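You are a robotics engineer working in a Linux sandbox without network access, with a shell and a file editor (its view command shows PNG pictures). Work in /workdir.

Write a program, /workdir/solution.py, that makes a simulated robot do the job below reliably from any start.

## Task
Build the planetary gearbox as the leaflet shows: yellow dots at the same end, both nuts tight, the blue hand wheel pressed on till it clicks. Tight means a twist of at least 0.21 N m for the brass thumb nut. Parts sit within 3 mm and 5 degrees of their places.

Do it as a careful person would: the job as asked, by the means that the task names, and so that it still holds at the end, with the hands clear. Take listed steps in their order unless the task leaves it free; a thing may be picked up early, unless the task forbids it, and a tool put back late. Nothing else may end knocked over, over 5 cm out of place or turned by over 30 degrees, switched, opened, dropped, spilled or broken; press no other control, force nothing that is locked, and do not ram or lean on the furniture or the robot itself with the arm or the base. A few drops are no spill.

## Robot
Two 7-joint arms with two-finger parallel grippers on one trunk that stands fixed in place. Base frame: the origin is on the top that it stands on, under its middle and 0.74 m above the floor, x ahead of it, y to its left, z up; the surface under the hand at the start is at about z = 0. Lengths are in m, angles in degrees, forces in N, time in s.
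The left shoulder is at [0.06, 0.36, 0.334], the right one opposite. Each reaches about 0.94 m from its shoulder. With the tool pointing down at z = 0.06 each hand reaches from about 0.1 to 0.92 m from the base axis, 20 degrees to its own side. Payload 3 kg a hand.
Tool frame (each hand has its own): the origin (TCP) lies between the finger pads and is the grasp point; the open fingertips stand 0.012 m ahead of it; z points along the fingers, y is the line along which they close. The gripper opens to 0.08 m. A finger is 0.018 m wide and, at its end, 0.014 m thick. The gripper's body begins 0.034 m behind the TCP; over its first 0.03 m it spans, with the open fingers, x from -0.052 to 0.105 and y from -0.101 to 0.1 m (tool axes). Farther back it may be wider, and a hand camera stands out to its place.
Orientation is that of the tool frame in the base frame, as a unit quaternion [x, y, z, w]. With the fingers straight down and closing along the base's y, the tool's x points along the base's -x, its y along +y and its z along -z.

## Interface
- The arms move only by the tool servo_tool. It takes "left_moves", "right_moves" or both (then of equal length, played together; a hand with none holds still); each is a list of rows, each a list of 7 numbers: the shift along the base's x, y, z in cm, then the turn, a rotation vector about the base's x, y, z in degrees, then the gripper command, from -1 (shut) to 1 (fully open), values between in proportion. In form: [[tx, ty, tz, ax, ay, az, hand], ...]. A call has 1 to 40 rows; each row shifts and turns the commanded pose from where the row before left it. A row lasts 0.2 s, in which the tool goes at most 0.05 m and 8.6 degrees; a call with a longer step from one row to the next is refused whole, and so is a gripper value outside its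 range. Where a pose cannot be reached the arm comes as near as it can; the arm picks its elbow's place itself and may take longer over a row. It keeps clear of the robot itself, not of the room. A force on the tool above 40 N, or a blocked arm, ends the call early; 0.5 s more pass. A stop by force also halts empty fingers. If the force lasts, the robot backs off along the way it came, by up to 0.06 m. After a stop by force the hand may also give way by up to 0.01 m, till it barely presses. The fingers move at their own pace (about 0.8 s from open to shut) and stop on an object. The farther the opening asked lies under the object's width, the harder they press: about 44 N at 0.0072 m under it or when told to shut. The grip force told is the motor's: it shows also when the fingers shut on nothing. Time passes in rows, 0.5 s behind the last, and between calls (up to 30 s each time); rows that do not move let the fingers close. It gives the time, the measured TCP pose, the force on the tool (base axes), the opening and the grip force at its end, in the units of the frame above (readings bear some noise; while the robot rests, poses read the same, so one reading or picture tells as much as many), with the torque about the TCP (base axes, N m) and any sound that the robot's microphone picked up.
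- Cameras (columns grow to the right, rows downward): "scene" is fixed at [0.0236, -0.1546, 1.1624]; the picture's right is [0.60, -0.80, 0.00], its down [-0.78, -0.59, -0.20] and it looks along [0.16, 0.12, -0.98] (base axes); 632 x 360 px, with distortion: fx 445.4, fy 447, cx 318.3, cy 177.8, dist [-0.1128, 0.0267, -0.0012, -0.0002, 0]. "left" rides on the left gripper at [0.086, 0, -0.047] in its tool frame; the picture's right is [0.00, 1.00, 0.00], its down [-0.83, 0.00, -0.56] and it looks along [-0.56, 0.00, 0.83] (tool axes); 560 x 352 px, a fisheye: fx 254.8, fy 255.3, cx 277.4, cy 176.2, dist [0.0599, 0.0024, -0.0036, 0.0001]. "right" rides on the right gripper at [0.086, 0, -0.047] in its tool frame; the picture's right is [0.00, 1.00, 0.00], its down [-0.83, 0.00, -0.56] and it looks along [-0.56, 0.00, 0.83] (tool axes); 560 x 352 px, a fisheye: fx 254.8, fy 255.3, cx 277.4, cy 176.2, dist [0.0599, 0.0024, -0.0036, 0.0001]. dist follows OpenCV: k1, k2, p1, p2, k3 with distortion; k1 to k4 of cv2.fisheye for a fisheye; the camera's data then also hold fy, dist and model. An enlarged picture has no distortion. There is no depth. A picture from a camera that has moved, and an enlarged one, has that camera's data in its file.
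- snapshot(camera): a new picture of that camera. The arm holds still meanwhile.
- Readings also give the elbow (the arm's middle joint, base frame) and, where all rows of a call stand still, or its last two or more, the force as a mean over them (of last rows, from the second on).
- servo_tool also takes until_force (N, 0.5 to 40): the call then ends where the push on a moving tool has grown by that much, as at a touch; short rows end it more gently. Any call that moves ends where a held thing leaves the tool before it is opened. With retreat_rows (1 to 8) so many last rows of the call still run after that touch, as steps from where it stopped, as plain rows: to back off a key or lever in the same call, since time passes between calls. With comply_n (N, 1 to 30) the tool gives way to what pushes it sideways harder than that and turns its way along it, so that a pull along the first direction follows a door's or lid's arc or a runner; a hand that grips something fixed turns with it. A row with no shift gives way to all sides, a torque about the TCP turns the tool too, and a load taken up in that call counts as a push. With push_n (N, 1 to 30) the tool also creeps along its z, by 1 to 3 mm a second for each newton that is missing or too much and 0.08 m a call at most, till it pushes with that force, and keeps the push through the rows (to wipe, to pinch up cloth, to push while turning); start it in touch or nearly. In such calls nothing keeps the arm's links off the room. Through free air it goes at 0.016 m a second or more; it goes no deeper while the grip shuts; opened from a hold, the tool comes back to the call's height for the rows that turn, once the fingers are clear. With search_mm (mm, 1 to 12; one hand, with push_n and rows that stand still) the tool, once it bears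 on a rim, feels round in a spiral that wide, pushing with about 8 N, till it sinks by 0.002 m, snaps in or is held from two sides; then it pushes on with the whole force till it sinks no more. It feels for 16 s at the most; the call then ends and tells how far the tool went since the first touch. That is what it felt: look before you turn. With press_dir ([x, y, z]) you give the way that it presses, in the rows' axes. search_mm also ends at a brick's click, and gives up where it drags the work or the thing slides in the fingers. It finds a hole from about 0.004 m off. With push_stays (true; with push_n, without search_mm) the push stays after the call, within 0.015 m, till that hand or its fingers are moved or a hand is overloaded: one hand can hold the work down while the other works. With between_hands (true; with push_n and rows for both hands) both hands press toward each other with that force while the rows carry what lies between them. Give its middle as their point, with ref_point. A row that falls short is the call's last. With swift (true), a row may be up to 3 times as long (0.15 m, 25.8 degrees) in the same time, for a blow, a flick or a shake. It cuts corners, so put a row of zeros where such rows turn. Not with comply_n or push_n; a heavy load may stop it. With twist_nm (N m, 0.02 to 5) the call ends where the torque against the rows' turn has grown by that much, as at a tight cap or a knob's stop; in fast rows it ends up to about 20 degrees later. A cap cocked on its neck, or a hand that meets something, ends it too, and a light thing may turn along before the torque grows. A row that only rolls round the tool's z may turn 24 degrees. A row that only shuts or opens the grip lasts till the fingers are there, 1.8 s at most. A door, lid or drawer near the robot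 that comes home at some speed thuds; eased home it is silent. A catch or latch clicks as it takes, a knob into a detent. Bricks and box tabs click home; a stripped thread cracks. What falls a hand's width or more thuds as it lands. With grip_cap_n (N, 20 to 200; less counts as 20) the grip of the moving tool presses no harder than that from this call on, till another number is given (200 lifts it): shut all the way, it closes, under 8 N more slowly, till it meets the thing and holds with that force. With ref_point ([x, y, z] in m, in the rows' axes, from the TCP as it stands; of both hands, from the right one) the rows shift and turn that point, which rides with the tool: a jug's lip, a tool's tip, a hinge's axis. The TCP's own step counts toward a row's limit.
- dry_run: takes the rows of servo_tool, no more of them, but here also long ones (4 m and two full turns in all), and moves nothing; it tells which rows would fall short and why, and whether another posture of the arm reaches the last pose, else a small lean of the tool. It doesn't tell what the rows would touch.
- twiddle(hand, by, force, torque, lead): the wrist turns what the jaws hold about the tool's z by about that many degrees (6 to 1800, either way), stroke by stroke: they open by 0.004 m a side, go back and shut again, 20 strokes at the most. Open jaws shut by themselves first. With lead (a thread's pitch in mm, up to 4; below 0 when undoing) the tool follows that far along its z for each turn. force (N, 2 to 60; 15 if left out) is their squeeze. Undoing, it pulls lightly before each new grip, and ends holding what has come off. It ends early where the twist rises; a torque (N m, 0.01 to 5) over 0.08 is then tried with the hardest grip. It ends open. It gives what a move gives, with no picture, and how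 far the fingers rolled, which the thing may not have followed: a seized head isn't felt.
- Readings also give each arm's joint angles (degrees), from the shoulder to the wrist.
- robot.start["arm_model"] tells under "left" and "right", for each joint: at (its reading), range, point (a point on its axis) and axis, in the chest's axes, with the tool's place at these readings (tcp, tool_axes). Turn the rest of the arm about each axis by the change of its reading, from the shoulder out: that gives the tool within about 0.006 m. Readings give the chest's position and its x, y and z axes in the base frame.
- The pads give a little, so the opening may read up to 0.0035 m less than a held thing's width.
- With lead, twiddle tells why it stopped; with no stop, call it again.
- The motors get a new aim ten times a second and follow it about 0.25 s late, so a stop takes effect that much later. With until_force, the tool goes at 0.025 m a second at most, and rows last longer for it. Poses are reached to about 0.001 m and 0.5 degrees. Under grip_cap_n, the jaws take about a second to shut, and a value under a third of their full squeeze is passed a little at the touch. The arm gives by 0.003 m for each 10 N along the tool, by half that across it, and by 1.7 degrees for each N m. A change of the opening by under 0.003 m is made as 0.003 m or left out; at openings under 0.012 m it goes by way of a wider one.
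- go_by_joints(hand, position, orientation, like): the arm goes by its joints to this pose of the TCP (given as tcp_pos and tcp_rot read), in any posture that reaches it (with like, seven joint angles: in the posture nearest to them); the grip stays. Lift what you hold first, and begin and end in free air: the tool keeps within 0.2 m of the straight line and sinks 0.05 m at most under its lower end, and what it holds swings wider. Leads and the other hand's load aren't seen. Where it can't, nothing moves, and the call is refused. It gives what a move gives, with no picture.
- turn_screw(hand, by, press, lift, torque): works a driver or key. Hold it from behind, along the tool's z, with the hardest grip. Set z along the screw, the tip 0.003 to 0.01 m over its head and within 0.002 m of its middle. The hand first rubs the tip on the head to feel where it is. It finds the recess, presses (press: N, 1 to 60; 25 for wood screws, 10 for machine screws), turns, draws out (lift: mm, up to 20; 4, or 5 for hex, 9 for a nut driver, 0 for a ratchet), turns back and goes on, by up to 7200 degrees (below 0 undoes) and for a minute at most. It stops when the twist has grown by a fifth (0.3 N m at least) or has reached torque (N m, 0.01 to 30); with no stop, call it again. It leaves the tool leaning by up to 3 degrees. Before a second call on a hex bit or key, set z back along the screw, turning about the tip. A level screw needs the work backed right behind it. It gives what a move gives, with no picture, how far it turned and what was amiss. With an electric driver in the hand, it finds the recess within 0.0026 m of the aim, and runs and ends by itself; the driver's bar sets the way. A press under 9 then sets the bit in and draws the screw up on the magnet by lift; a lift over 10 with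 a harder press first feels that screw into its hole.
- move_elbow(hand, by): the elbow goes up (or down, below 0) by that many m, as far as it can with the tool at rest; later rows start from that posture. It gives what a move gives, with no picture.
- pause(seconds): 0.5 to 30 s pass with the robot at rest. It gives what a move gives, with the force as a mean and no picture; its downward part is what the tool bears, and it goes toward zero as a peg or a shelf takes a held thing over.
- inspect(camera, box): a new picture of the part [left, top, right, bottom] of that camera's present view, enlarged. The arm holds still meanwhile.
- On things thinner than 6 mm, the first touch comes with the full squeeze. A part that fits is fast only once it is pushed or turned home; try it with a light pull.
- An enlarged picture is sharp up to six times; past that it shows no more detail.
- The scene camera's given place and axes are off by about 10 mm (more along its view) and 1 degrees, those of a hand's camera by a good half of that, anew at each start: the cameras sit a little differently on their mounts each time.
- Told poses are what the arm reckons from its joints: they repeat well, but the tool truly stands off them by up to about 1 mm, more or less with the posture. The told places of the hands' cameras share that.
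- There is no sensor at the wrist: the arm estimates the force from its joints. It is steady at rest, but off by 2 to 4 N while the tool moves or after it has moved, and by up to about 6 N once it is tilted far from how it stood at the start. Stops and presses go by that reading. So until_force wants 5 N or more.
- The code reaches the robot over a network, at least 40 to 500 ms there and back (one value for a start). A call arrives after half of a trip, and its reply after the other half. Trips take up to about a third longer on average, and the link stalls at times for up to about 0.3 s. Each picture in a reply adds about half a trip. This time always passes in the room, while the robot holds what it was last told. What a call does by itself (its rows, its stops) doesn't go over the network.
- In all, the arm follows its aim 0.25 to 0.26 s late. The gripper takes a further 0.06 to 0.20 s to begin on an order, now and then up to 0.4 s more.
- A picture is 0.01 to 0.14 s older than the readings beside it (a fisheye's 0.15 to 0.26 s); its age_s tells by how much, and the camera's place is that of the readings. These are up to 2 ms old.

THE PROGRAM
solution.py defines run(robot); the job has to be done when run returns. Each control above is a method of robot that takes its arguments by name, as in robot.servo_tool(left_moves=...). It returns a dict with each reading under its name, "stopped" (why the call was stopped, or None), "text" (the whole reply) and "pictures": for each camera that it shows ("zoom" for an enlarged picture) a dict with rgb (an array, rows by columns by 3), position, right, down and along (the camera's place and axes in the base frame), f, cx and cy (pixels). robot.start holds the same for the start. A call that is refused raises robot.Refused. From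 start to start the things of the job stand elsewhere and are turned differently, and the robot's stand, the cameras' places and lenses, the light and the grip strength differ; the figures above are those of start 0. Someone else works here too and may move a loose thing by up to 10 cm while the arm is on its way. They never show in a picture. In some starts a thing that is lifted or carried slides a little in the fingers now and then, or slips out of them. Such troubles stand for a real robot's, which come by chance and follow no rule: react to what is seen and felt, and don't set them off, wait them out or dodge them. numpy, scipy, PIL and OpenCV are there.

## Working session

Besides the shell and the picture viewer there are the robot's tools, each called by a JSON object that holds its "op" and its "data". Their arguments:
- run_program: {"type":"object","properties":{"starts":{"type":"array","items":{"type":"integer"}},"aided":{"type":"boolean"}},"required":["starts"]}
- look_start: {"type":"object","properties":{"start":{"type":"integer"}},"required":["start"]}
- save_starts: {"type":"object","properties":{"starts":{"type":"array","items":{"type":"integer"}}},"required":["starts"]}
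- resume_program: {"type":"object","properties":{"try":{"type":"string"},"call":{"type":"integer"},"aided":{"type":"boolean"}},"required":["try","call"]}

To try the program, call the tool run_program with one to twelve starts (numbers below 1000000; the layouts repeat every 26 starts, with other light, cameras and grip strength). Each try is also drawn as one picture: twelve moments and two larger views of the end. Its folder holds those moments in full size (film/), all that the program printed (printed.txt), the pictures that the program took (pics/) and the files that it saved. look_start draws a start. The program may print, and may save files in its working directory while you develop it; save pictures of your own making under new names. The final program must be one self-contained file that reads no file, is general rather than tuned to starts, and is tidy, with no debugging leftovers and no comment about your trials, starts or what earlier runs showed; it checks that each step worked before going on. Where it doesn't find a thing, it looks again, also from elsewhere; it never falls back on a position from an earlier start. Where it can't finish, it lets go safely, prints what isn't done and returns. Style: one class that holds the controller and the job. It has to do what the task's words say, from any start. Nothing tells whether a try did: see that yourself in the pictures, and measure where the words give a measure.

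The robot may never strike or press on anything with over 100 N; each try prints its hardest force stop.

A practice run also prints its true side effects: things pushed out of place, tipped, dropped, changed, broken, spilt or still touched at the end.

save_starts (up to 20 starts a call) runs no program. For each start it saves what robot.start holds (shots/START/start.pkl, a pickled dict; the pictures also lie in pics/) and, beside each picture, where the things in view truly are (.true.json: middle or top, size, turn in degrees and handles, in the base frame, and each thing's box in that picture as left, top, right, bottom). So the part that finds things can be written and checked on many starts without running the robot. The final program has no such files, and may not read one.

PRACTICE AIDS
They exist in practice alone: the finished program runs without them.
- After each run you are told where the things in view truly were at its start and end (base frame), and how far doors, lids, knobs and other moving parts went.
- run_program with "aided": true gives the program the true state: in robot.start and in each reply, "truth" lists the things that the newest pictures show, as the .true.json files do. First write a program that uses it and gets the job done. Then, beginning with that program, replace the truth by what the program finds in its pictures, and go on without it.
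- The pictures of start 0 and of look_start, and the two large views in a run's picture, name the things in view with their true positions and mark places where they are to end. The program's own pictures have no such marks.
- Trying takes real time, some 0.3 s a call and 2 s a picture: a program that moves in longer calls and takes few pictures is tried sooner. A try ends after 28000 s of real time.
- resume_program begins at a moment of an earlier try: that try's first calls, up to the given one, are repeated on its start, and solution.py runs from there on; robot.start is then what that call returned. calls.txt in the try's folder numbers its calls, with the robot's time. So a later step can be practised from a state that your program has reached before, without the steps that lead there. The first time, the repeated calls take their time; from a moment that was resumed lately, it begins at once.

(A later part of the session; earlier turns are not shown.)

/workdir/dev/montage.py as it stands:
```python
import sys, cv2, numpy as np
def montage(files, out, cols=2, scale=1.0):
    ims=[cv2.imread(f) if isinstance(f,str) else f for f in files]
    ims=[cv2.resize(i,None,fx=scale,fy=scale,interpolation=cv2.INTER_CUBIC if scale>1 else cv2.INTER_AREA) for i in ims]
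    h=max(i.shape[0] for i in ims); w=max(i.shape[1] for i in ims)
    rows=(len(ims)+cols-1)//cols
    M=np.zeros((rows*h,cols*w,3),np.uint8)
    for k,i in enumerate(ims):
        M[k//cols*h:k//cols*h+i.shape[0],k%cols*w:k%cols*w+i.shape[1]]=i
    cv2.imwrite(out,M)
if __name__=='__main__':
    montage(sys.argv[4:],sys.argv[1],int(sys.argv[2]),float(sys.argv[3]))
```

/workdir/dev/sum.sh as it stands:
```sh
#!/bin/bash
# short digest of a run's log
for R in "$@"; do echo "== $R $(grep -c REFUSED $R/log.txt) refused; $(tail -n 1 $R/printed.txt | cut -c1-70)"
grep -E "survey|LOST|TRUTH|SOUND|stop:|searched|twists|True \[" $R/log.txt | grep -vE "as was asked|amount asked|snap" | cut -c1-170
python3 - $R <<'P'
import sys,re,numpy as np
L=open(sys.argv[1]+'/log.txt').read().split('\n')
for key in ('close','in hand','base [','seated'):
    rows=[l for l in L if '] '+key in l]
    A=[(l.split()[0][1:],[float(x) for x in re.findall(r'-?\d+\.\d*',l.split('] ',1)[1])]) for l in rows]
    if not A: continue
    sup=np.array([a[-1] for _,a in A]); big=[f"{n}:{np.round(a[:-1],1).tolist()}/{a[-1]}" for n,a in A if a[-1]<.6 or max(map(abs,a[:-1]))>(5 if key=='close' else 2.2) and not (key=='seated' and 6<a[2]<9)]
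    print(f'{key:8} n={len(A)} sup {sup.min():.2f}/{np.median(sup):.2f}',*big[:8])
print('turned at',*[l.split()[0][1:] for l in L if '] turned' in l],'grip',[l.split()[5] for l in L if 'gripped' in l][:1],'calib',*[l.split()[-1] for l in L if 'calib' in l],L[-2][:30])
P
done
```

{"op": "run_program", "data": {"starts": [3,18,8,23,15,20,25,4,17], "aided": true}}

```text
start 3: the program ran to its end; ended at 1373 s after 794 calls; force stops 0; side effects: none; picture: runs/043_start3/film.png
truly, at the start (base frame, m): gearbox base middle [0.114, -0.16, 0.049], turned -100.0 degrees; sun gear middle [0.178, 0.083, 0.01], turned -27.0 degrees; planet gear middle [0.282, 0.182, 0.01], turned 104.0 degrees; planet gear middle [0.08, 0.108, 0.01], turned 31.0 degrees; planet gear middle [0.349, 0.356, 0.01], turned -1.0 degrees; planet gear middle [0.341, 0.06, 0.01], turned 40.0 degrees; planet gear middle [0.251, 0.126, 0.01], turned -163.0 degrees; planet gear middle [0.198, 0.285, 0.01], turned 178.0 degrees; lower ring gear middle [0.444, 0.214, 0.032], turned -179.0 degrees; upper ring gear middle [0.551, -0.392, 0.027], turned -139.0 degrees; pin bridge middle [0.441, -0.07, 0.013], turned -101.0 degrees; bearing bridge middle [0.318, -0.087, 0.004], turned 89.0 degrees; spacer sleeve middle [0.251, -0.204, 0.013], turned 11.0 degrees; spacer sleeve middle [0.193, -0.354, 0.013], turned -81.0 degrees; spacer sleeve middle [0.233, -0.032, 0.013], turned 76.0 degrees; spacer sleeve middle [0.349, -0.332, 0.013], turned -151.0 degrees
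truly, at the end (base frame, m): gearbox base middle [0.112, -0.162, 0.049], turned -101.0 degrees; sun gear middle [0.112, -0.162, 0.024], turned 127.0 degrees; planet gear middle [0.092, -0.144, 0.024], turned -43.0 degrees; planet gear middle [0.137, -0.153, 0.056], turned 131.0 degrees; planet gear middle [0.107, -0.188, 0.056], turned -13.0 degrees; planet gear middle [0.107, -0.188, 0.024], turned 101.0 degrees; planet gear middle [0.137, -0.153, 0.024], turned -138.0 degrees; planet gear middle [0.092, -0.144, 0.056], turned 130.0 degrees; lower ring gear middle [0.112, -0.161, 0.046], turned 117.0 degrees; upper ring gear middle [0.112, -0.161, 0.073], turned -27.0 degrees; pin bridge middle [0.111, -0.166, 0.052], turned -102.0 degrees; bearing bridge middle [0.111, -0.165, 0.076], turned -101.0 degrees; spacer sleeve middle [0.099, -0.23, 0.026], turned -12.0 degrees; spacer sleeve middle [0.124, -0.102, 0.026], turned 14.0 degrees; spacer sleeve middle [0.098, -0.23, 0.059], turned 146.0 degrees; ball bearing middle [0.112, -0.161, 0.08], turned 18.0 degrees
The gearbox is built: both nuts are tight and the hand wheel has clicked.

start 18: the program ran to its end; ended at 1761 s after 854 calls; force stops 2, the hardest at 40 N; side effects: none; picture: runs/043_start18/film.png
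truly, at the start (base frame, m): gearbox base middle [0.244, -0.345, 0.049], turned 80.0 degrees; sun gear middle [0.1, -0.222, 0.01], turned -97.0 degrees; planet gear middle [0.227, -0.182, 0.01], turned -171.0 degrees; planet gear middle [0.175, -0.094, 0.01], turned -131.0 degrees; planet gear middle [0.177, 0.043, 0.01], turned -65.0 degrees; planet gear middle [0.317, -0.067, 0.01], turned -180.0 degrees; planet gear middle [0.234, -0.031, 0.01], turned -112.0 degrees; planet gear middle [0.253, 0.129, 0.01], turned -119.0 degrees; lower ring gear middle [0.422, -0.002, 0.032], turned 123.0 degrees; upper ring gear middle [0.478, -0.709, 0.027], turned -56.0 degrees; pin bridge middle [0.42, -0.24, 0.013], turned -7.0 degrees; bearing bridge middle [0.438, -0.381, 0.004], turned -76.0 degrees; spacer sleeve middle [0.293, -0.132, 0.013], turned -163.0 degrees; spacer sleeve middle [0.402, -0.596, 0.013], turned -120.0 degrees; spacer sleeve middle [0.352, -0.405, 0.013], turned -170.0 degrees; spacer sleeve middle [0.446, -0.535, 0.013], turned -55.0 degrees
truly, at the end (base frame, m): gearbox base middle [0.244, -0.344, 0.049], turned 80.0 degrees; planet gear middle [0.248, -0.318, 0.024], turned -171.0 degrees; planet gear middle [0.219, -0.354, 0.056], turned 3.0 degrees; planet gear middle [0.265, -0.362, 0.024], turned -99.0 degrees; planet gear middle [0.249, -0.318, 0.056], turned -165.0 degrees; planet gear middle [0.265, -0.362, 0.056], turned -68.0 degrees; lower ring gear middle [0.244, -0.344, 0.046], turned 25.0 degrees; upper ring gear middle [0.244, -0.345, 0.073], turned -76.0 degrees; pin bridge middle [0.245, -0.341, 0.052], turned 80.0 degrees; bearing bridge middle [0.244, -0.341, 0.076], turned 80.0 degrees; spacer sleeve middle [0.256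, -0.276, 0.026], turned 176.0 degrees; spacer sleeve middle [0.233, -0.405, 0.059], turned -160.0 degrees; spacer sleeve middle [0.233, -0.406, 0.026], turned 119.0 degrees; spacer sleeve middle [0.256, -0.275, 0.059], turned 61.0 degrees; ball bearing middle [0.244, -0.345, 0.08], turned 131.0 degrees; brass thumb nut middle [0.256, -0.276, 0.087], turned -24.0 degrees
The gearbox is built: both nuts are tight and the hand wheel has clicked.

start 8: the program ran to its end; ended at 1095 s after 621 calls; force stops 0; side effects: none; picture: runs/043_start8/film.png
truly, at the start (base frame, m): gearbox base middle [0.317, -0.301, 0.049], turned -86.0 degrees; sun gear middle [0.163, -0.177, 0.01], turned 70.0 degrees; planet gear middle [0.102, -0.172, 0.01], turned 120.0 degrees; planet gear middle [0.069, -0.115, 0.01], turned 169.0 degrees; planet gear middle [0.183, -0.04, 0.01], turned -20.0 degrees; planet gear middle [0.331, -0.066, 0.01], turned -94.0 degrees; planet gear middle [0.315, 0.012, 0.01], turned -1.0 degrees; planet gear middle [0.196, 0.098, 0.01], turned -28.0 degrees; lower ring gear middle [0.42, 0.011, 0.032], turned -5.0 degrees; upper ring gear middle [0.441, -0.582, 0.027], turned 112.0 degrees; pin bridge middle [0.443, -0.222, 0.013], turned -88.0 degrees; bearing bridge middle [0.44, -0.415, 0.004], turned -78.0 degrees; spacer sleeve middle [0.282, -0.135, 0.013], turned 9.0 degrees; spacer sleeve middle [0.178, -0.328, 0.013], turned -95.0 degrees; spacer sleeve middle [0.069, -0.576, 0.013], turned 79.0 degrees; spacer sleeve middle [0.259, -0.584, 0.013], turned 136.0 degrees
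truly, at the end (base frame, m): gearbox base middle [0.317, -0.301, 0.049], turned -86.0 degrees; planet gear middle [0.339, -0.286, 0.056], turned 111.0 degrees; planet gear middle [0.319, -0.328, 0.056], turned -56.0 degrees; planet gear middle [0.318, -0.328, 0.024], turned -179.0 degrees; planet gear middle [0.293, -0.289, 0.024], turned -12.0 degrees; planet gear middle [0.293, -0.289, 0.056], turned 17.0 degrees; lower ring gear middle [0.317, -0.302, 0.046], turned -34.0 degrees; upper ring gear middle [0.317, -0.301, 0.073], turned 156.0 degrees; pin bridge middle [0.317, -0.305, 0.052], turned -86.0 degrees; bearing bridge middle [0.317, -0.306, 0.076], turned -86.0 degrees; spacer sleeve middle [0.321, -0.371, 0.026], turned -6.0 degrees; spacer sleeve middle [0.312, -0.239, 0.026], turned -86.0 degrees; spacer sleeve middle [0.312, -0.239, 0.059], turned -127.0 degrees; spacer sleeve middle [0.321, -0.371, 0.059], turned -118.0 degrees; ball bearing middle [0.317, -0.302, 0.08], turned 57.0 degrees; brass thumb nut middle [0.312, -0.239, 0.087], turned 167.0 degrees
The gearbox is built: both nuts are tight and the hand wheel has clicked.

start 23: the program ran to its end; ended at 1127 s after 651 calls; force stops 0; side effects: none; picture: runs/043_start23/film.png
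truly, at the start (base frame, m): gearbox base middle [0.292, -0.294, 0.049], turned -88.0 degrees; sun gear middle [0.142, -0.196, 0.01], turned -101.0 degrees; planet gear middle [0.181, -0.113, 0.01], turned 169.0 degrees; planet gear middle [0.229, -0.015, 0.01], turned -61.0 degrees; planet gear middle [0.095, 0.079, 0.01], turned 34.0 degrees; planet gear middle [0.356, -0.101, 0.01], turned -58.0 degrees; planet gear middle [0.203, 0.076, 0.01], turned 150.0 degrees; planet gear middle [0.3, 0.112, 0.01], turned 47.0 degrees; lower ring gear middle [0.46, 0.004, 0.032], turned 73.0 degrees; upper ring gear middle [0.421, -0.644, 0.027], turned -36.0 degrees; pin bridge middle [0.471, -0.203, 0.013], turned -90.0 degrees; bearing bridge middle [0.429, -0.386, 0.004], turned -92.0 degrees; spacer sleeve middle [0.166, -0.248, 0.013], turned 85.0 degrees; spacer sleeve middle [0.261, -0.65, 0.013], turned -86.0 degrees; spacer sleeve middle [0.386, -0.51, 0.013], turned 173.0 degrees; spacer sleeve middle [0.175, -0.44, 0.013], turned 39.0 degrees
truly, at the end (base frame, m): gearbox base middle [0.291, -0.293, 0.049], turned -87.0 degrees; planet gear middle [0.314, -0.279, 0.024], turned -125.0 degrees; planet gear middle [0.267, -0.28, 0.024], turned -52.0 degrees; planet gear middle [0.268, -0.281, 0.056], turned 15.0 degrees; planet gear middle [0.292, -0.32, 0.024], turned -170.0 degrees; planet gear middle [0.314, -0.279, 0.056], turned -130.0 degrees; planet gear middle [0.293, -0.32, 0.056], turned 14.0 degrees; lower ring gear middle [0.291, -0.293, 0.046], turned 27.0 degrees; upper ring gear middle [0.291, -0.293, 0.073], turned -8.0 degrees; pin bridge middle [0.292, -0.297, 0.052], turned -87.0 degrees; bearing bridge middle [0.291, -0.297, 0.076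], turned -87.0 degrees; spacer sleeve middle [0.288, -0.231, 0.026], turned -134.0 degrees; ball bearing middle [0.291, -0.293, 0.08], turned 27.0 degrees; brass thumb nut middle [0.294, -0.363, 0.087], turned 5.0 degrees; brass thumb nut middle [0.288, -0.231, 0.087], turned -66.0 degrees; hand wheel middle [0.291, -0.293, 0.097], turned -151.0 degrees
The gearbox is built: both nuts are tight and the hand wheel has clicked.

start 15: the program ran to its end; ended at 874 s after 522 calls; force stops 0; side effects: none; picture: runs/043_start15/film.png
truly, at the start (base frame, m): gearbox base middle [0.278, -0.155, 0.049], turned 0.0 degrees; sun gear middle [0.175, 0.034, 0.01], turned 81.0 degrees; planet gear middle [0.119, -0.041, 0.01], turned 155.0 degrees; planet gear middle [0.216, 0.134, 0.01], turned 134.0 degrees; planet gear middle [0.194, 0.234, 0.01], turned -41.0 degrees; planet gear middle [0.232, 0.034, 0.01], turned 156.0 degrees; planet gear middle [0.295, 0.055, 0.01], turned 67.0 degrees; planet gear middle [0.364, 0.24, 0.01], turned 116.0 degrees; lower ring gear middle [0.412, 0.068, 0.032], turned -139.0 degrees; upper ring gear middle [0.455, -0.566, 0.027], turned 111.0 degrees; pin bridge middle [0.435, -0.104, 0.013], turned -87.0 degrees; bearing bridge middle [0.43, -0.36, 0.004], turned -86.0 degrees; spacer sleeve middle [0.32, -0.395, 0.013], turned -10.0 degrees; spacer sleeve middle [0.121, -0.475, 0.013], turned -20.0 degrees; spacer sleeve middle [0.156, -0.3, 0.013], turned -14.0 degrees; spacer sleeve middle [0.068, -0.544, 0.013], turned 78.0 degrees
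truly, at the end (base frame, m): gearbox base middle [0.278, -0.155, 0.049], turned 0.0 degrees; planet gear middle [0.265, -0.178, 0.024], turned -102.0 degrees; planet gear middle [0.305, -0.154, 0.056], turned 170.0 degrees; planet gear middle [0.265, -0.131, 0.056], turned 146.0 degrees; planet gear middle [0.305, -0.155, 0.024], turned -171.0 degrees; planet gear middle [0.265, -0.131, 0.024], turned 19.0 degrees; planet gear middle [0.265, -0.178, 0.056], turned 75.0 degrees; lower ring gear middle [0.278, -0.154, 0.046], turned 178.0 degrees; upper ring gear middle [0.278, -0.154, 0.073], turned 164.0 degrees; pin bridge middle [0.283, -0.154, 0.052], turned 0.0 degrees; bearing bridge middle [0.43, -0.36, 0.004], turned -86.0 degrees; spacer sleeve middle [0.348, -0.155, 0.026], turned 11.0 degrees; spacer sleeve middle [0.216, -0.155, 0.026], turned 61.0 degrees; spacer sleeve middle [0.156, -0.3, 0.013], turned -14.0 degrees; spacer sleeve middle [0.348, -0.155, 0.059], turned 138.0 degrees; ball bearing middle [0.259, -0.307, 0.006], turned -117.0 degrees
Stopped, because no hand can get at a spacer sleeve. Not done: spacer sleeve, bearing bridge, ball bearing, thumb nut, thumb nut, hand wheel.

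start 20: the program ran to its end; ended at 1075 s after 578 calls; force stops 0; side effects: none; picture: runs/043_start20/film.png
truly, at the start (base frame, m): gearbox base middle [0.267, -0.083, 0.049], turned -95.0 degrees; sun gear middle [0.265, 0.078, 0.01], turned 97.0 degrees; planet gear middle [0.156, 0.029, 0.01], turned 19.0 degrees; planet gear middle [0.205, 0.186, 0.01], turned 54.0 degrees; planet gear middle [0.145, 0.253, 0.01], turned -32.0 degrees; planet gear middle [0.207, 0.123, 0.01], turned -157.0 degrees; planet gear middle [0.287, 0.206, 0.01], turned -153.0 degrees; planet gear middle [0.253, 0.289, 0.01], turned -144.0 degrees; lower ring gear middle [0.409, 0.21, 0.032], turned 18.0 degrees; upper ring gear middle [0.423, -0.36, 0.027], turned 86.0 degrees; pin bridge middle [0.445, -0.005, 0.013], turned -104.0 degrees; bearing bridge middle [0.448, -0.196, 0.004], turned -61.0 degrees; spacer sleeve middle [0.175, -0.247, 0.013], turned -92.0 degrees; spacer sleeve middle [0.278, -0.241, 0.013], turned -174.0 degrees; spacer sleeve middle [0.299, -0.282, 0.013], turned -129.0 degrees; ball bearing middle [0.086, -0.08, 0.006], turned -72.0 degrees
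truly, at the end (base frame, m): gearbox base middle [0.265, -0.083, 0.049], turned -95.0 degrees; sun gear middle [0.265, -0.082, 0.024], turned 94.0 degrees; planet gear middle [0.263, -0.109, 0.024], turned -55.0 degrees; planet gear middle [0.244, -0.067, 0.024], turned 89.0 degrees; planet gear middle [0.244, -0.067, 0.056], turned -6.0 degrees; planet gear middle [0.29, -0.071, 0.024], turned 160.0 degrees; planet gear middle [0.263, -0.109, 0.056], turned 162.0 degrees; planet gear middle [0.29, -0.071, 0.056], turned 114.0 degrees; lower ring gear middle [0.266, -0.082, 0.046], turned -30.0 degrees; upper ring gear middle [0.265, -0.082, 0.073], turned 142.0 degrees; pin bridge middle [0.265, -0.087, 0.052], turned -96.0 degrees; bearing bridge middle [0.265, -0.087, 0.076], turned -95.0 degrees; spacer sleeve middle [0.259, -0.152, 0.026], turned -168.0 degrees; spacer sleeve middle [0.271, -0.021, 0.026], turned -145.0 degrees; ball bearing middle [0.266, -0.082, 0.08], turned -126.0 degrees; brass thumb nut middle [0.271, -0.021, 0.087], turned 68.0 degrees
The gearbox is built: both nuts are tight and the hand wheel has clicked.

start 25: the program ran to its end; ended at 1001 s after 628 calls; force stops 0; side effects: none; picture: runs/043_start25/film.png
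truly, at the start (base frame, m): gearbox base middle [0.202, -0.121, 0.049], turned -179.0 degrees; planet gear middle [0.197, 0.128, 0.01], turned 99.0 degrees; planet gear middle [0.185, 0.206, 0.01], turned -94.0 degrees; planet gear middle [0.048, 0.191, 0.01], turned -142.0 degrees; planet gear middle [0.275, 0.108, 0.01], turned 150.0 degrees; planet gear middle [0.286, 0.185, 0.01], turned -130.0 degrees; planet gear middle [0.327, 0.281, 0.01], turned -136.0 degrees; lower ring gear middle [0.394, 0.122, 0.032], turned -86.0 degrees; upper ring gear middle [0.418, -0.474, 0.027], turned -136.0 degrees; pin bridge middle [0.379, -0.067, 0.013], turned -83.0 degrees; bearing bridge middle [0.414, -0.192, 0.004], turned 3.0 degrees; spacer sleeve middle [0.219, 0.03, 0.013], turned 150.0 degrees; spacer sleeve middle [0.214, -0.435, 0.013], turned -20.0 degrees; spacer sleeve middle [0.276, -0.312, 0.013], turned 116.0 degrees; spacer sleeve middle [0.382, -0.262, 0.013], turned 111.0 degrees; ball bearing middle [0.193, -0.251, 0.006], turned -148.0 degrees
truly, at the end (base frame, m): gearbox base middle [0.202, -0.12, 0.049], turned -179.0 degrees; planet gear middle [0.175, -0.121, 0.056], turned -76.0 degrees; planet gear middle [0.215, -0.097, 0.056], turned -4.0 degrees; planet gear middle [0.175, -0.12, 0.024], turned 136.0 degrees; planet gear middle [0.215, -0.097, 0.024], turned 136.0 degrees; planet gear middle [0.216, -0.143, 0.056], turned 164.0 degrees; lower ring gear middle [0.202, -0.121, 0.046], turned -127.0 degrees; upper ring gear middle [0.202, -0.12, 0.073], turned -65.0 degrees; pin bridge middle [0.198, -0.12, 0.052], turned -179.0 degrees; bearing bridge middle [0.198, -0.12, 0.076], turned -179.0 degrees; spacer sleeve middle [0.132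, -0.12, 0.059], turned 116.0 degrees; spacer sleeve middle [0.264, -0.119, 0.059], turned 9.0 degrees; spacer sleeve middle [0.264, -0.119, 0.026], turned 111.0 degrees; ball bearing middle [0.202, -0.12, 0.08], turned -167.0 degrees; brass thumb nut middle [0.132, -0.121, 0.087], turned -160.0 degrees; brass thumb nut middle [0.264, -0.119, 0.087], turned 144.0 degrees
The gearbox is built: both nuts are tight and the hand wheel has clicked.

start 4: the program ran to its end; ended at 1080 s after 675 calls; force stops 0; side effects: none; picture: runs/043_start4/film.png
truly, at the start (base frame, m): gearbox base middle [0.322, -0.118, 0.049], turned -91.0 degrees; sun gear middle [0.116, 0.086, 0.01], turned -70.0 degrees; planet gear middle [0.231, 0.032, 0.01], turned -82.0 degrees; planet gear middle [0.222, 0.094, 0.01], turned 63.0 degrees; planet gear middle [0.23, 0.243, 0.01], turned 40.0 degrees; planet gear middle [0.169, 0.005, 0.01], turned -159.0 degrees; planet gear middle [0.308, 0.217, 0.01], turned -172.0 degrees; planet gear middle [0.235, 0.31, 0.01], turned 128.0 degrees; lower ring gear middle [0.428, 0.209, 0.032], turned -104.0 degrees; upper ring gear middle [0.425, -0.379, 0.027], turned 119.0 degrees; pin bridge middle [0.423, 0.058, 0.013], turned -178.0 degrees; bearing bridge middle [0.461, -0.148, 0.004], turned -102.0 degrees; spacer sleeve middle [0.214, -0.281, 0.013], turned 129.0 degrees; spacer sleeve middle [0.255, -0.262, 0.013], turned 157.0 degrees; spacer sleeve middle [0.239, -0.107, 0.013], turned 7.0 degrees; spacer sleeve middle [0.528, -0.412, 0.013], turned 36.0 degrees
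truly, at the end (base frame, m): gearbox base middle [0.322, -0.117, 0.049], turned -91.0 degrees; planet gear middle [0.345, -0.105, 0.056], turned -37.0 degrees; planet gear middle [0.321, -0.144, 0.056], turned 132.0 degrees; planet gear middle [0.299, -0.103, 0.056], turned 157.0 degrees; lower ring gear middle [0.322, -0.118, 0.046], turned -129.0 degrees; upper ring gear middle [0.322, -0.117, 0.073], turned 177.0 degrees; pin bridge middle [0.322, -0.121, 0.052], turned -91.0 degrees; bearing bridge middle [0.322, -0.122, 0.076], turned -91.0 degrees; spacer sleeve middle [0.32, -0.187, 0.059], turned 168.0 degrees; spacer sleeve middle [0.32, -0.187, 0.026], turned 17.0 degrees; spacer sleeve middle [0.323, -0.055, 0.059], turned 93.0 degrees; ball bearing middle [0.322, -0.118, 0.08], turned -81.0 degrees; brass thumb nut middle [0.32, -0.187, 0.087], turned 167.0 degrees; brass thumb nut middle [0.323, -0.055, 0.087], turned -77.0 degrees; hand wheel middle [0.322, -0.117, 0.097], turned 70.0 degrees
The gearbox is built: both nuts are tight and the hand wheel has clicked.

start 17: the program ran to its end; ended at 795 s after 470 calls; force stops 0; side effects: none; picture: runs/043_start17/film.png
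truly, at the start (base frame, m): gearbox base middle [0.274, -0.099, 0.049], turned -97.0 degrees; sun gear middle [0.241, 0.11, 0.01], turned -51.0 degrees; planet gear middle [0.094, -0.005, 0.01], turned 42.0 degrees; planet gear middle [0.114, 0.196, 0.01], turned -77.0 degrees; planet gear middle [0.194, 0.22, 0.01], turned -92.0 degrees; planet gear middle [0.303, 0.122, 0.01], turned 102.0 degrees; planet gear middle [0.289, 0.193, 0.01], turned -131.0 degrees; planet gear middle [0.256, 0.316, 0.01], turned 80.0 degrees; lower ring gear middle [0.431, 0.245, 0.032], turned 149.0 degrees; upper ring gear middle [0.542, -0.43, 0.027], turned -99.0 degrees; pin bridge middle [0.423, 0.031, 0.013], turned -96.0 degrees; bearing bridge middle [0.418, -0.173, 0.004], turned 81.0 degrees; spacer sleeve middle [0.151, -0.037, 0.013], turned 82.0 degrees; spacer sleeve middle [0.255, -0.426, 0.013], turned -31.0 degrees; spacer sleeve middle [0.209, -0.275, 0.013], turned -99.0 degrees; spacer sleeve middle [0.358, -0.314, 0.013], turned 43.0 degrees
truly, at the end (base frame, m): gearbox base middle [0.274, -0.099, 0.049], turned -97.0 degrees; sun gear middle [0.274, -0.099, 0.024], turned -37.0 degrees; planet gear middle [0.254, -0.083, 0.059], turned 80.0 degrees; planet gear middle [0.272, -0.126, 0.058], turned 34.0 degrees; planet gear middle [0.253, -0.083, 0.024], turned -97.0 degrees; planet gear middle [0.27, -0.126, 0.024], turned -147.0 degrees; planet gear middle [0.298, -0.089, 0.024], turned -168.0 degrees; planet gear middle [0.3, -0.089, 0.057], turned -63.0 degrees; lower ring gear middle [0.275, -0.099, 0.048], turned 100.0 degrees; upper ring gear middle [0.277, -0.1, 0.075], turned -16.0 degrees; pin bridge middle [0.274, -0.103, 0.054], turned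 -97.0 degrees; bearing bridge middle [0.281, -0.103, 0.087], turned -91.0 degrees; spacer sleeve middle [0.265, -0.169, 0.061], turned -65.0 degrees; spacer sleeve middle [0.281, -0.037, 0.027], turned 47.0 degrees; ball bearing middle [0.158, -0.167, 0.006], turned 102.0 degrees; brass thumb nut middle [0.326, -0.231, 0.008], turned 148.0 degrees
Stopped, because the bearing bridge does not go home. Not done: bearing bridge, ball bearing, thumb nut, thumb nut, hand wheel.
```

```bash
cd /workdir; bash dev/sum.sh runs/043_start17 runs/043_start15 | cut -c1-260; grep -nE "PLAN|seated|down|turned" runs/043_start17/log.txt | sed -n 12,62p | cut -c1-170
```

```text
== runs/043_start17 0 refused; Stopped, because the bearing bridge does not go home. Not done: bearin
[58 102s 112r] survey [] -0.62 [274.2  -98.93] -97.19
[122 220s 275r]   stop: stopped in row 5 (right hand): it sank and bears again, or is held from two sides; the commande
[122 224s 275r] searched [-0.93 -0.66  1.62  1.17 -0.6  -0.05] [-1.0, -0.5, 0.9] [0.07, -0.12, 0.15] 16.3
[291 482s 570r] PLAN planet gear right 12.67 True [94.63 -4.15] [ 40.  14.  23. 147.  49.  62.  23.]
[304 500s 584r]   TRUTH new planet gear [400. -29.  35.] [0.033, 0.033, 0.019] tcp [405.  -25.2  50.9]
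[305 502s 587r]   TRUTH new planet gear [400. -29.  10.] [0.033, 0.033, 0.019] tcp [405.2 -25.1  25.4]
[421 705s 887r]   stop: stopped in row 5 (left hand): it sank and bears again, or is held from two sides; the commanded
[421 710s 887r] searched [-1.97  2.14 12.78 -1.26  2.97 -2.09] [0.4, 1.3, 2.3] [-0.05, -0.07, -0.21] 46.0
close    n=16 sup 0.62/0.85
in hand  n=15 sup 0.70/0.86
base [   n=19 sup 0.61/0.94
seated   n=18 sup 0.22/0.84 441:[0.0, -0.0, -0.0, 0.2, 0.2, -0.2]/0.28 448:[-0.0, 0.3, 0.2, -0.1, 0.3, -0.2]/0.22 455:[-0.2, 0.1, 0.5, -0.1, -0.4, -0.3]/0.23 462:[0.1, -0.2, -0.7, 0.1, -0.2, -0.2]/0.22
turned at 125 129 133 137 141 394 398 424 427 432 435 438 grip ['40.9'] calib 0.6] 0.6] 0.6] 0.4] 0.4] 0.4] [463 780s 1144r] base [-0.01  
== runs/043_start15 56 refused; Stopped, because no hand can get at a spacer sleeve. Not done: spacer 
[64 110s 125r] survey [] -0.72 [ 278.64 -154.61] 0.35
[81 146s 173r]   stop: stopped in row 5 (left hand): it sank and bears again, or is held from two sides; the commanded
[81 150s 173r] searched [-1.07  0.08 -0.02 -1.09  0.96 -0.01] [0.6, -1.0, 0.3] [0.07, 0.08, 0.05] 13.9
[123 215s 258r]   stop: stopped in row 5 (left hand): it sank and bears again, or is held from two sides; the commanded
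[123 218s 258r] searched [-0.75  1.33 -0.18 -0.77  1.67 -0.04] [-1.1, -0.7, 1.7] [-0.07, -0.07, 0.01] 16.6
[214 370s 449r] PLAN spacer sleeve right 11.87 True [ 119.78 -475.76] [-62.  -1.  -5. 166.   3.  70.   1.]
[224 390s 463r]   stop: stopped (right hand): the arm was blocked; the commanded pose is now the measured one
[228 398s 471r]   TRUTH new spacer sleeve [370. -30.  13.] [0.018, 0.017, 0.025] tcp [375.6 -26.8  29.7]
[249 433s 502r]   stop: stopped in row 5 (left hand): it sank and bears again, or is held from two sides; the commanded
[249 439s 502r] searched [ 0.4   1.2  23.12 -0.73 -1.84 -0.04] [0.6, -0.4, 0.7] [-0.13, 0.08, 0.08] 16.8
[362 635s 734r] PLAN spacer sleeve right 11.91 True [  67.73 -544.57] [-42.  -9. -26. 170. -33.  62.  -9.]
[376 659s 754r]   TRUTH new spacer sleeve [400. -60.  13.] [0.018, 0.017, 0.025] tcp [402.7 -59.2  30.1]
[402 717s 822r] PLAN spacer sleeve left 13.71 True [ 154.63 -300.33] [ 33.  50.  45. 106.  40.  36.  61.]
[407 731s 830r] PLAN spacer sleeve left 13.49 True [ 154.63 -300.33] [ 23.  59.  56. 108.  20.  31.  73.]
[410 739s 835r] PLAN spacer sleeve left 13.55 True [ 154.63 -300.33] [ 46.  43.  30. 104.  56.  44.  53.]
[413 747s 841r] PLAN spacer sleeve left 13.62 True [ 154.63 -300.33] [ 69.  39.   3. 103.  72.  56.  47.]
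[416 753s 844r] PLAN spacer sleeve right 14.06 True [ 154.63 -300.33] [ 45.  -3. -15. 169.  -0.  69.   1.]
[422 767s 853r] PLAN spacer sleeve right 13.98 True [ 154.63 -300.33] [  8.  -3.  23. 169.   2.  69.  -1.]
[425 773s 857r] PLAN spacer sleeve right 14.38 True [ 154.63 -300.33] [ 68.  -4. -33. 169.  -5.  69.   1.]
[428 780s 861r] PLAN spacer sleeve left 14.46 True [ 154.63 -300.33] [-145.  -48. -138.  106.   43.   37.   59.]
[429 784s 866r] PLAN spacer sleeve left 14.72 True [ 154.63 -300.33] [-154.  -56. -127.  107.   26.   32.   69.]
[429 784s 869r] PLAN spacer sleeve left 14.78 True [ 154.63 -300.33] [-137.  -42. -145.  109.   65.   33.   51.]
[429 784s 872r] PLAN spacer sleeve right 15.12 True [ 154.63 -300.33] [-72.  42.  84. 167. -36.  82.  35.]
[433 800s 880r] PLAN spacer sleeve right 14.89 True [ 154.63 -300.33] [-76.  68.  79. 164. -50. 100.  51.]
[436 807s 885r] PLAN spacer sleeve right 14.89 True [ 154.63 -300.33] [-73.  86.  77. 162. -57. 116.  57.]
[438 811s 889r] PLAN spacer sleeve right 15.35 True [ 154.63 -300.33] [-112.    4.  147.  169.   -5.   69.    1.]
[441 818s 894r] PLAN spacer sleeve right 15.5 True [ 154.63 -300.33] [108. -42. -96. 167. -36.  82.  35.]
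[447 832s 902r] PLAN spacer sleeve right 15.08 True [ 154.63 -300.33] [ 104.  -68. -101.  164.  -50.  100.   51.]
[450 839s 907r] PLAN spacer sleeve right 15.07 True [ 154.63 -300.33] [ 107.  -86. -103.  162.  -57.  116.   57.]
[453 845s 913r] PLAN spacer sleeve left 15.64 True [ 154.63 -300.33] [-161.  -62. -119.  114.   15.   17.   81.]
close    n=15 sup 0.57/0.80 130:[0.3, 0.6, 0.0]/0.59 296:[-0.4, -0.2, 0.0]/0.57 319:[0.3, -0.5, 0.0]/0.57
in hand  n=13 sup 0.73/0.83
base [   n=13 sup 0.80/0.96
seated   n=13 sup 0.62/0.78
turned at 146 169 172 176 180 184 188 358 grip ['41.9'] calib 1.4] 1.4] 1.4] 0.7] 0.7] 0.7] [453 845s 913r] PLAN spacer sl
47:[120 217s 262r] down [-0.03 -0.56 17.42 -0.06  0.33  0.  ] [-3.4, -1.3, 5.6] [0.13, -0.09, 0.08] 16.3
48:[121 220s 268r] down [-0.03 -0.66 17.12 -0.06  0.33  0.  ] [-4.4, -1.1, 5.0] [0.22, -0.03, 0.03] 16.3
51:[123 226s 278r] down [-0.93 -0.56  1.62  1.17 -0.6  -0.05] [-1.6, -1.4, 3.8] [0.07, -0.08, 0.16] 16.3
52:[125 228s 281r] turned -0.18
53:[126 230s 284r] down [-0.63 -0.66  1.42  0.16 -0.08  4.16] [-0.8, -3.3, 5.3] [0.24, 0.04, 0.2] 16.3
54:[127 231s 286r] down [-0.63 -0.66  1.32  0.16 -0.08  4.16] [-0.9, -3.2, 5.4] [0.24, 0.03, 0.2] 16.3
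55:[129 234s 289r] turned 0
56:[130 236s 292r] down [-1.03 -0.46  1.72  0.14 -0.08  0.46] [-2.9, -2.8, 6.1] [0.04, -0.27, 0.02] 16.3
57:[131 237s 294r] down [-1.03 -0.46  1.72  0.14 -0.08  0.46] [-2.9, -2.8, 6.0] [0.04, -0.26, 0.02] 16.3
58:[133 240s 298r] turned -0.18
59:[134 241s 301r] down [-0.83 -0.46  1.52 -0.15  0.02  3.9 ] [-1.1, -2.6, 4.1] [0.17, 0.04, 0.01] 16.3
60:[135 243s 304r] down [-0.73 -0.46  1.52 -0.15  0.02  4.  ] [-1.9, -3.2, 7.1] [0.15, 0.03, 0.0] 16.3
61:[137 245s 306r] turned 0
62:[138 247s 309r] down [-0.53 -0.46  1.82 -0.16  0.02  0.11] [-2.6, -4.2, 5.6] [0.15, -0.01, 0.05] 16.3
63:[139 249s 311r] down [-0.53 -0.46  1.82 -0.16  0.02  0.11] [-2.7, -4.2, 5.5] [0.16, -0.01, 0.05] 16.3
64:[141 251s 315r] turned -0.18
65:[144 255s 319r] seated [ 0.   -0.23  1.36  0.23 -0.09 -0.  ] 0.77
67:[144 255s 320r] PLAN planet gear right 4.09 False [193.34 219.38] [ 62.  28.  15. 117. -12.  36. -25.]
76:[160 280s 346r] down [-0.12  0.29 -0.01  0.06 -0.24  0.06] [1.3, -0.1, 5.5] [-0.02, 0.12, 0.16] 16.9
77:[163 284s 351r] seated [ 0.23 -0.31  0.78  0.47  0.39 -0.  ] 0.83
79:[163 284s 352r] PLAN lower ring gear left 0.98 False [431.1  245.87] [ 17.  -4.   1. 158.   0.  26. -33.]
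88:[183 317s 381r] down [ 0.18 -0.09  1.85 -0.01  0.19 -0.01] [-1.0, 0.9, 0.7] [0.03, -0.09, -0.06] 7.0
89:[184 319s 384r] down [ 0.28 -0.39  0.55 -0.01  0.19 -0.01] [-2.7, 2.2, 6.5] [-0.05, -0.13, -0.14] 7.0
90:[187 323s 389r] seated [ 0.22  0.22  1.22  0.01 -0.13  0.  ] 0.91
92:[187 323s 390r] PLAN spacer sleeve left 3.95 False [151.27 -36.5 ] [-10.  31.  78. 150. -57.  37. -63.]
101:[205 346s 414r] down [ 0.08 -0.23 76.77 -0.08  0.18 -0.  ] [-0.8, -1.5, 0.0] [0.27, -0.13, 0.01] 16.7
102:[206 350s 419r] down [ 0.18  0.17 25.97 -0.08  0.18 -0.  ] [-2.3, -0.6, 1.5] [0.22, -0.41, -0.01] 16.7
103:[209 354s 423r] seated [-0.23  0.11  1.09 -0.44 -0.13 -0.  ] 0.87
105:[209 354s 426r] PLAN spacer sleeve left 3.35 False [ 358.08 -314.9 ] [ 65.  49.   2.  78.  -2.  53. -63.]
114:[224 376s 446r] down [-0.24  0.54 83.48  0.12 -0.25 -0.02] [-2.2, -1.0, 0.4] [-0.06, -0.27, -0.16] 16.5
115:[225 378s 447r] down [-0.14 -0.06 77.18  0.12 -0.25 -0.02] [-2.1, 0.6, 0.8] [-0.01, -0.33, 0.03] 16.5
116:[226 382s 452r] down [ 0.06 -0.16 24.58  0.12 -0.25 -0.02] [-2.2, -0.4, 0.9] [0.14, -0.29, -0.09] 16.5
117:[229 386s 455r] seated [-0.01  0.04  1.38 -0.31 -0.24 -0.  ] 0.93
119:[229 386s 456r] PLAN pin bridge left 1.56 False [423.23  36.04] [ 38.  16.   3. 140.  -2.  25. -83.]
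128:[245 410s 488r] down [ 0.59  0.37 10.12  1.22 -2.2  -0.66] [2.1, -0.5, 1.9] [0.11, -0.28, -0.3] 62.9
129:[246 413s 494r] down [ 0.59  0.27  0.32  1.22 -2.72 -0.72] [1.6, 3.2, 5.5] [0.0, -0.19, -0.41] 62.9
130:[249 416s 501r] seated [-0.17  0.11  0.02 -0.27 -0.03  0.09] 0.85
132:[249 416s 503r] PLAN planet gear right 4.02 False [113.47 196.05] [ 63.  23.  20. 129.  15.  25.  97.]
141:[267 447s 527r] down [-0.27 -0.11  6.34 -0.22 -0.27  0.11] [-3.4, -2.3, 1.0] [0.16, -0.15, 0.29] 16.5
142:[268 449s 533r] down [ 0.03 -0.11  0.04  0.02  0.18  0.14] [-2.0, -2.5, 6.8] [0.0, 0.04, 0.22] 16.5
143:[271 452s 537r] seated [ 0.46 -0.15  0.34  0.73  0.57 -0.  ] 0.86
145:[271 452s 538r] PLAN planet gear right 2.86 False [255.27 316.31] [ 33.  62.  56.  86. -55.  63. -59.]
154:[288 478s 562r] down [ 0.43  0.94 -0.24 -0.08 -0.18 -0.01] [-0.5, -1.3, 5.7] [0.01, -0.3, 0.26] 16.5
155:[291 482s 568r] seated [-0.53 -0.61  1.    0.37 -0.37  0.  ] 0.87
157:[291 482s 570r] PLAN planet gear right 12.67 True [94.63 -4.15] [ 40.  14.  23. 147.  49.  62.  23.]
164:[307 509s 590r] PLAN planet gear left 1.12 False [400. -30.] [ 44.  18.   5. 134.  -3.  28.  21.]
173:[324 534s 615r] down [ 0.16  0.37  1.06 -0.25  0.34  0.02] [-3.0, 0.4, 1.2] [0.04, -0.31, 0.05] 16.5
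174:[327 538s 619r] seated [-0.29  0.17  0.13  0.22  0.03  0.  ] 0.81
176:[327 538s 620r] PLAN upper ring gear right 1.84 False [ 541.91 -430.51] [ -6.  11.  -3. 140.   1.  29. -29.]
185:[344 567s 647r] down [ 0.58  0.48 -0.16 -0.16  0.32 -0.25] [-0.3, -1.8, 5.1] [0.24, -0.12, 0.17] 13.6
186:[347 570s 654r] seated [ 0.18  0.17  0.54  0.02 -0.02  0.  ] 0.8
```

```bash
cd /workdir; sed -n 187,290p runs/043_start17/log.txt | grep -vE "TRUTH|saved|true load" | cut -c1-170 | head -75; ls runs/043_start17/fit4*; python3 dev/montage.py /tmp/m.png 3 1.0 runs/043_start17/fit{391,402,415,416,441,462}.jpg 2>&1 | tail -1
```

```text
[347 570s 655r] PLAN spacer sleeve left 1.8 False [ 208.87 -275.38] [ 29.  54.  57. 100. -54.  57. -43.]
[352 582s 661r] close spacer sleeve [0.75 1.22 0.06] 0.95
[355 586s 663r] at grip [ 0.08  0.46 -0.5 ] None
[356 587s 664r] gripped 16.9 41.4 [-0.8, 0.0, -0.3]
[357 589s 665r] station 0.55 0.0 [ 58.  18.  10. 124.  -5.  39. -45.]
[361 593s 670r] in hand 0 [-0.04  0.01 -0.13 -0.26 -0.79  0.  ] 0.9
[362 593s 671r] base [-0.69  0.01 -0.21 -0.01  0.03  0.06] 0.99
[364 596s 672r] above [-0.27  0.03 56.27  0.15 -0.18 -0.06] [-1.6, 0.2, 1.9] [0.24, -0.22, -0.07] 16.9
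[365 603s 684r] down [ 0.03  0.03 23.57 -0.24 -0.42 -0.16] [-1.9, 0.9, 0.8] [-0.04, -0.31, 0.01] 16.9
[366 607s 692r] down [ 0.03  0.03  5.87 -0.24 -0.42 -0.16] [-2.4, 1.2, 1.2] [-0.07, -0.36, -0.14] 16.9
[367 609s 698r] down [ 0.23 -0.17  0.17 -0.34 -0.48 -0.16] [0.2, 0.8, 4.9] [-0.05, 0.02, 0.12] 16.9
[370 612s 704r] seated [ 0.05  0.32  0.55 -0.22 -0.34  0.  ] 0.99
[370 612s 705r] PLAN spacer sleeve left 5.64 False [ 254.91 -426.89] [ 50.  72.  47.  56. -37.  58. -45.]
[374 619s 710r] close spacer sleeve [0.93 1.46 0.04] 0.95
[377 623s 711r] at grip [-0.14  0.33  0.18] None
[378 624s 712r] gripped 16.7 41.0 [-0.8, 1.1, 1.2]
[379 626s 714r] station 1.07 0.0 [  34.    9.   29.  136.  -13.   51. -195.]
[384 634s 722r] in hand 0 [ 1.48  0.45  0.17  0.21  0.04 -0.  ] 0.72
[385 634s 723r] base [ 0.44  0.14 -0.05 -0.02 -0.03  0.07] 0.94
[387 636s 725r] above [ 0.23  0.31 56.07  0.19 -0.01 -0.01] [-3.1, -0.7, -0.6] [0.15, -0.34, -0.19] 16.5
[388 643s 745r] down [ 0.23 -1.09 35.57  0.21  0.4  -0.42] [-1.6, -4.0, 3.3] [-0.08, -0.56, -0.13] 16.5
[389 648s 763r] down [ 0.03 -1.59 28.47  0.21  0.56 -0.42] [-2.0, -3.7, 4.2] [0.01, -0.4, -0.11] 16.5
[390 653s 775r] down [ 0.13 -1.79 15.37  0.19  0.74 -0.5 ] [-2.0, -5.2, 0.9] [0.09, -0.2, 0.06] 16.5
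[391 656s 783r] down [-0.07 -1.79  2.37  0.12  0.64 -0.41] [-2.1, -2.9, 0.9] [0.07, -0.35, 0.01] 16.5
[392 657s 788r] down [ 0.03 -1.59  1.57  0.21  0.56 -0.42] [-0.6, -2.3, 4.8] [0.11, -0.32, 0.03] 16.5
[394 660s 796r] turned 0.35
[395 662s 801r] down [-0.07 -1.79  1.47  0.06  0.15  0.25] [-1.0, -2.7, 5.1] [0.18, -0.33, 0.02] 16.5
[396 663s 807r] down [ 0.03 -1.79  1.37 -0.1   0.15  0.27] [-2.5, -2.2, 5.6] [0.14, -0.18, 0.01] 16.5
[398 666s 815r] turned -0.35
[399 667s 821r] down [ 0.33 -1.69  1.17 -0.    0.16 -0.23] [-3.3, -1.1, 7.7] [0.01, -0.29, 0.11] 16.3
[402 671s 827r] seated [ 0.15 -0.08  0.42 -0.06  0.41  0.  ] 0.96
[402 671s 827r] PLAN bearing bridge left 2.29 False [ 417.61 -175.81] [ 54.  35.   2. 106.  -2.  39. -21.]
[405 678s 832r] close bearing bridge [-0.11 -0.38 -0.18] 0.91
[408 682s 834r] at grip [ 0.01 -0.41  0.2 ] None
[409 684s 835r] gripped 46.2 40.6 [-1.3, -1.2, 0.8]
[410 686s 836r] station 1.66 0.0 [  59.   12.    6.  136.   -2.   32. -191.]
[415 693s 842r] in hand 0 [-0.06 -0.08 -0.32 -0.52 -0.03 -0.14] 0.82
[416 693s 843r] base [-0.07 -0.12 -0.02 -0.   -0.    0.  ] 1.0
[418 696s 844r] above [-0.77  0.34 33.08 -0.04  0.1  -0.11] [-0.6, -0.1, 1.0] [0.1, -0.1, 0.05] 46.0
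[419 701s 856r] down [ 0.03 -0.56 26.18 -0.04  0.1  -0.11] [-2.3, -1.0, 4.5] [-0.03, -0.18, -0.08] 46.0
[420 705s 871r] down [ 0.13 -0.46 26.18  0.03  0.19 -0.11] [-0.2, 0.4, 4.5] [-0.07, -0.2, -0.1] 46.0
[421 705s 887r]   stop: stopped in row 5 (left hand): it sank and bears again, or is held from two sides; the commanded
[421 710s 887r] searched [-1.97  2.14 12.78 -1.26  2.97 -2.09] [0.4, 1.3, 2.3] [-0.05, -0.07, -0.21] 46.0
[422 712s 899r] down [-1.77  2.14 12.68 -1.17  2.9  -2.32] [-0.5, 2.4, 6.2] [0.06, -0.09, -0.16] 46.0
[424 715s 907r] turned 0.35
[425 718s 923r] down [-3.07  1.84 14.98 -0.54  0.2  -0.43] [-5.5, 0.9, 5.2] [-0.1, 0.07, 0.24] 46.0
[427 720s 934r] turned -0.35
[428 723s 953r] down [-3.87  1.94 14.48  0.35  0.22 -0.02] [-3.6, -0.8, 3.8] [-0.24, -0.2, 0.3] 46.0
[429 726s 969r] down [-3.97  2.14 12.68  0.23  0.61 -0.27] [-3.9, -0.4, 4.2] [-0.1, -0.18, 0.0] 46.0
[430 728s 982r] down [-3.97  2.14 12.68  0.25  0.45 -0.27] [-4.3, -0.1, 6.8] [-0.03, -0.19, 0.03] 46.0
[432 731s 995r] turned 0.18
[433 734s 1009r] down [-4.47  2.14 12.58 -0.02 -0.06  0.3 ] [-2.5, 0.3, 4.3] [0.16, -0.11, 0.22] 46.0
[435 736s 1022r] turned -0.18
[436 739s 1038r] down [-4.47  2.24 12.58  0.14 -0.78  0.05] [-3.1, 0.3, 6.7] [0.13, -0.23, 0.0] 46.0
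[438 741s 1049r] turned 0.5
[441 744s 1056r] seated [ 0.01 -0.01 -0.03  0.2   0.15 -0.15] 0.28
[442 744s 1057r] base [-0.06 -0.06 -0.06 -0.04  0.    0.  ] 0.61
[444 746s 1061r]   stop: stopped in row 8 (left hand): the force on the tool changed by as much as was asked; the comman
[448 758s 1095r] seated [-0.05  0.3   0.22 -0.06  0.3  -0.19] 0.22
[449 758s 1096r] base [ 0.02  0.02  0.2  -0.02 -0.02 -0.07] 0.94
[455 771s 1127r] seated [-0.17  0.1   0.47 -0.06 -0.45 -0.28] 0.23
[456 771s 1128r] base [-0.17  0.22  0.12 -0.03 -0.02 -0.01] 0.91
[462 780s 1143r] seated [ 0.1  -0.2  -0.68  0.12 -0.15 -0.15] 0.22
[463 780s 1144r] base [-0.01  0.02 -0.13 -0.05 -0.02 -0.  ] 0.93
runs/043_start17/fit402.jpg
runs/043_start17/fit405.jpg
runs/043_start17/fit415.jpg
runs/043_start17/fit416.jpg
runs/043_start17/fit441.jpg
runs/043_start17/fit442.jpg
runs/043_start17/fit448.jpg
runs/043_start17/fit449.jpg
runs/043_start17/fit455.jpg
runs/043_start17/fit456.jpg
runs/043_start17/fit462.jpg
runs/043_start17/fit463.jpg
```

View /tmp/m.png

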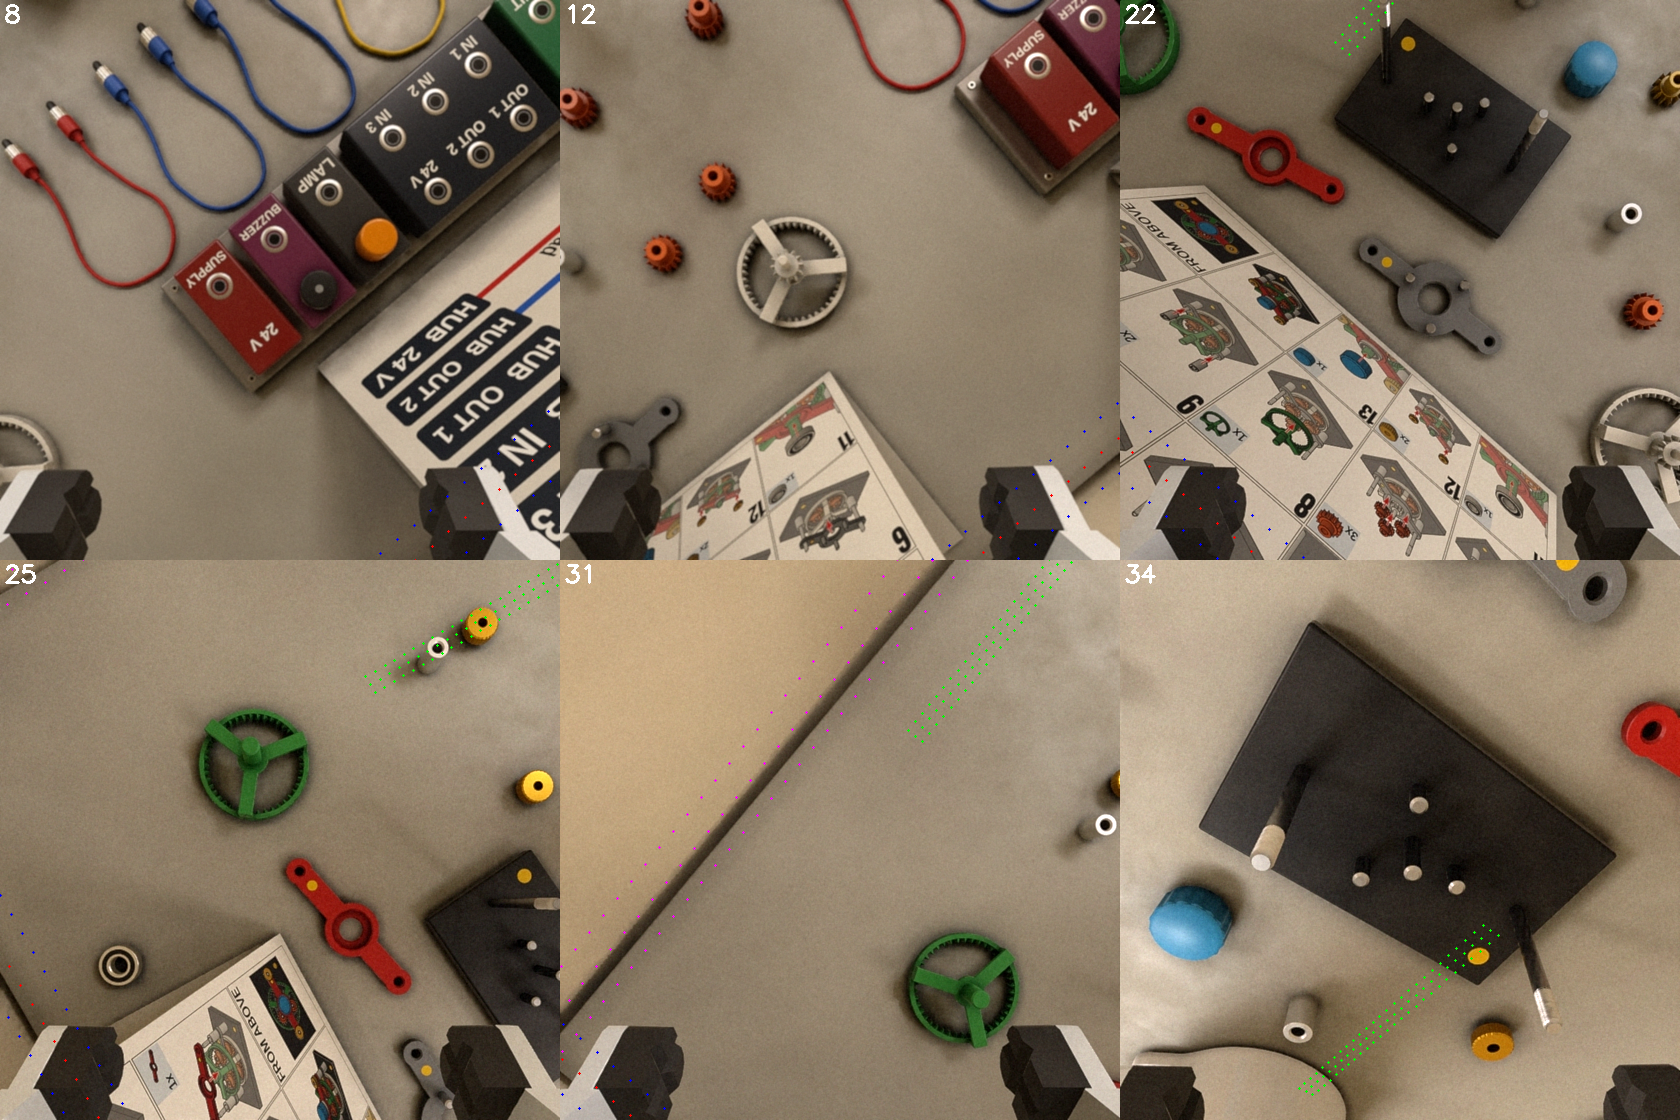

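```bash
cd /workdir; python3 dev/montage.py /tmp/m2.png 3 1.0 runs/043_start17/fit{384,402,415,416,441,463}.jpg
```

```text
(no output)
```

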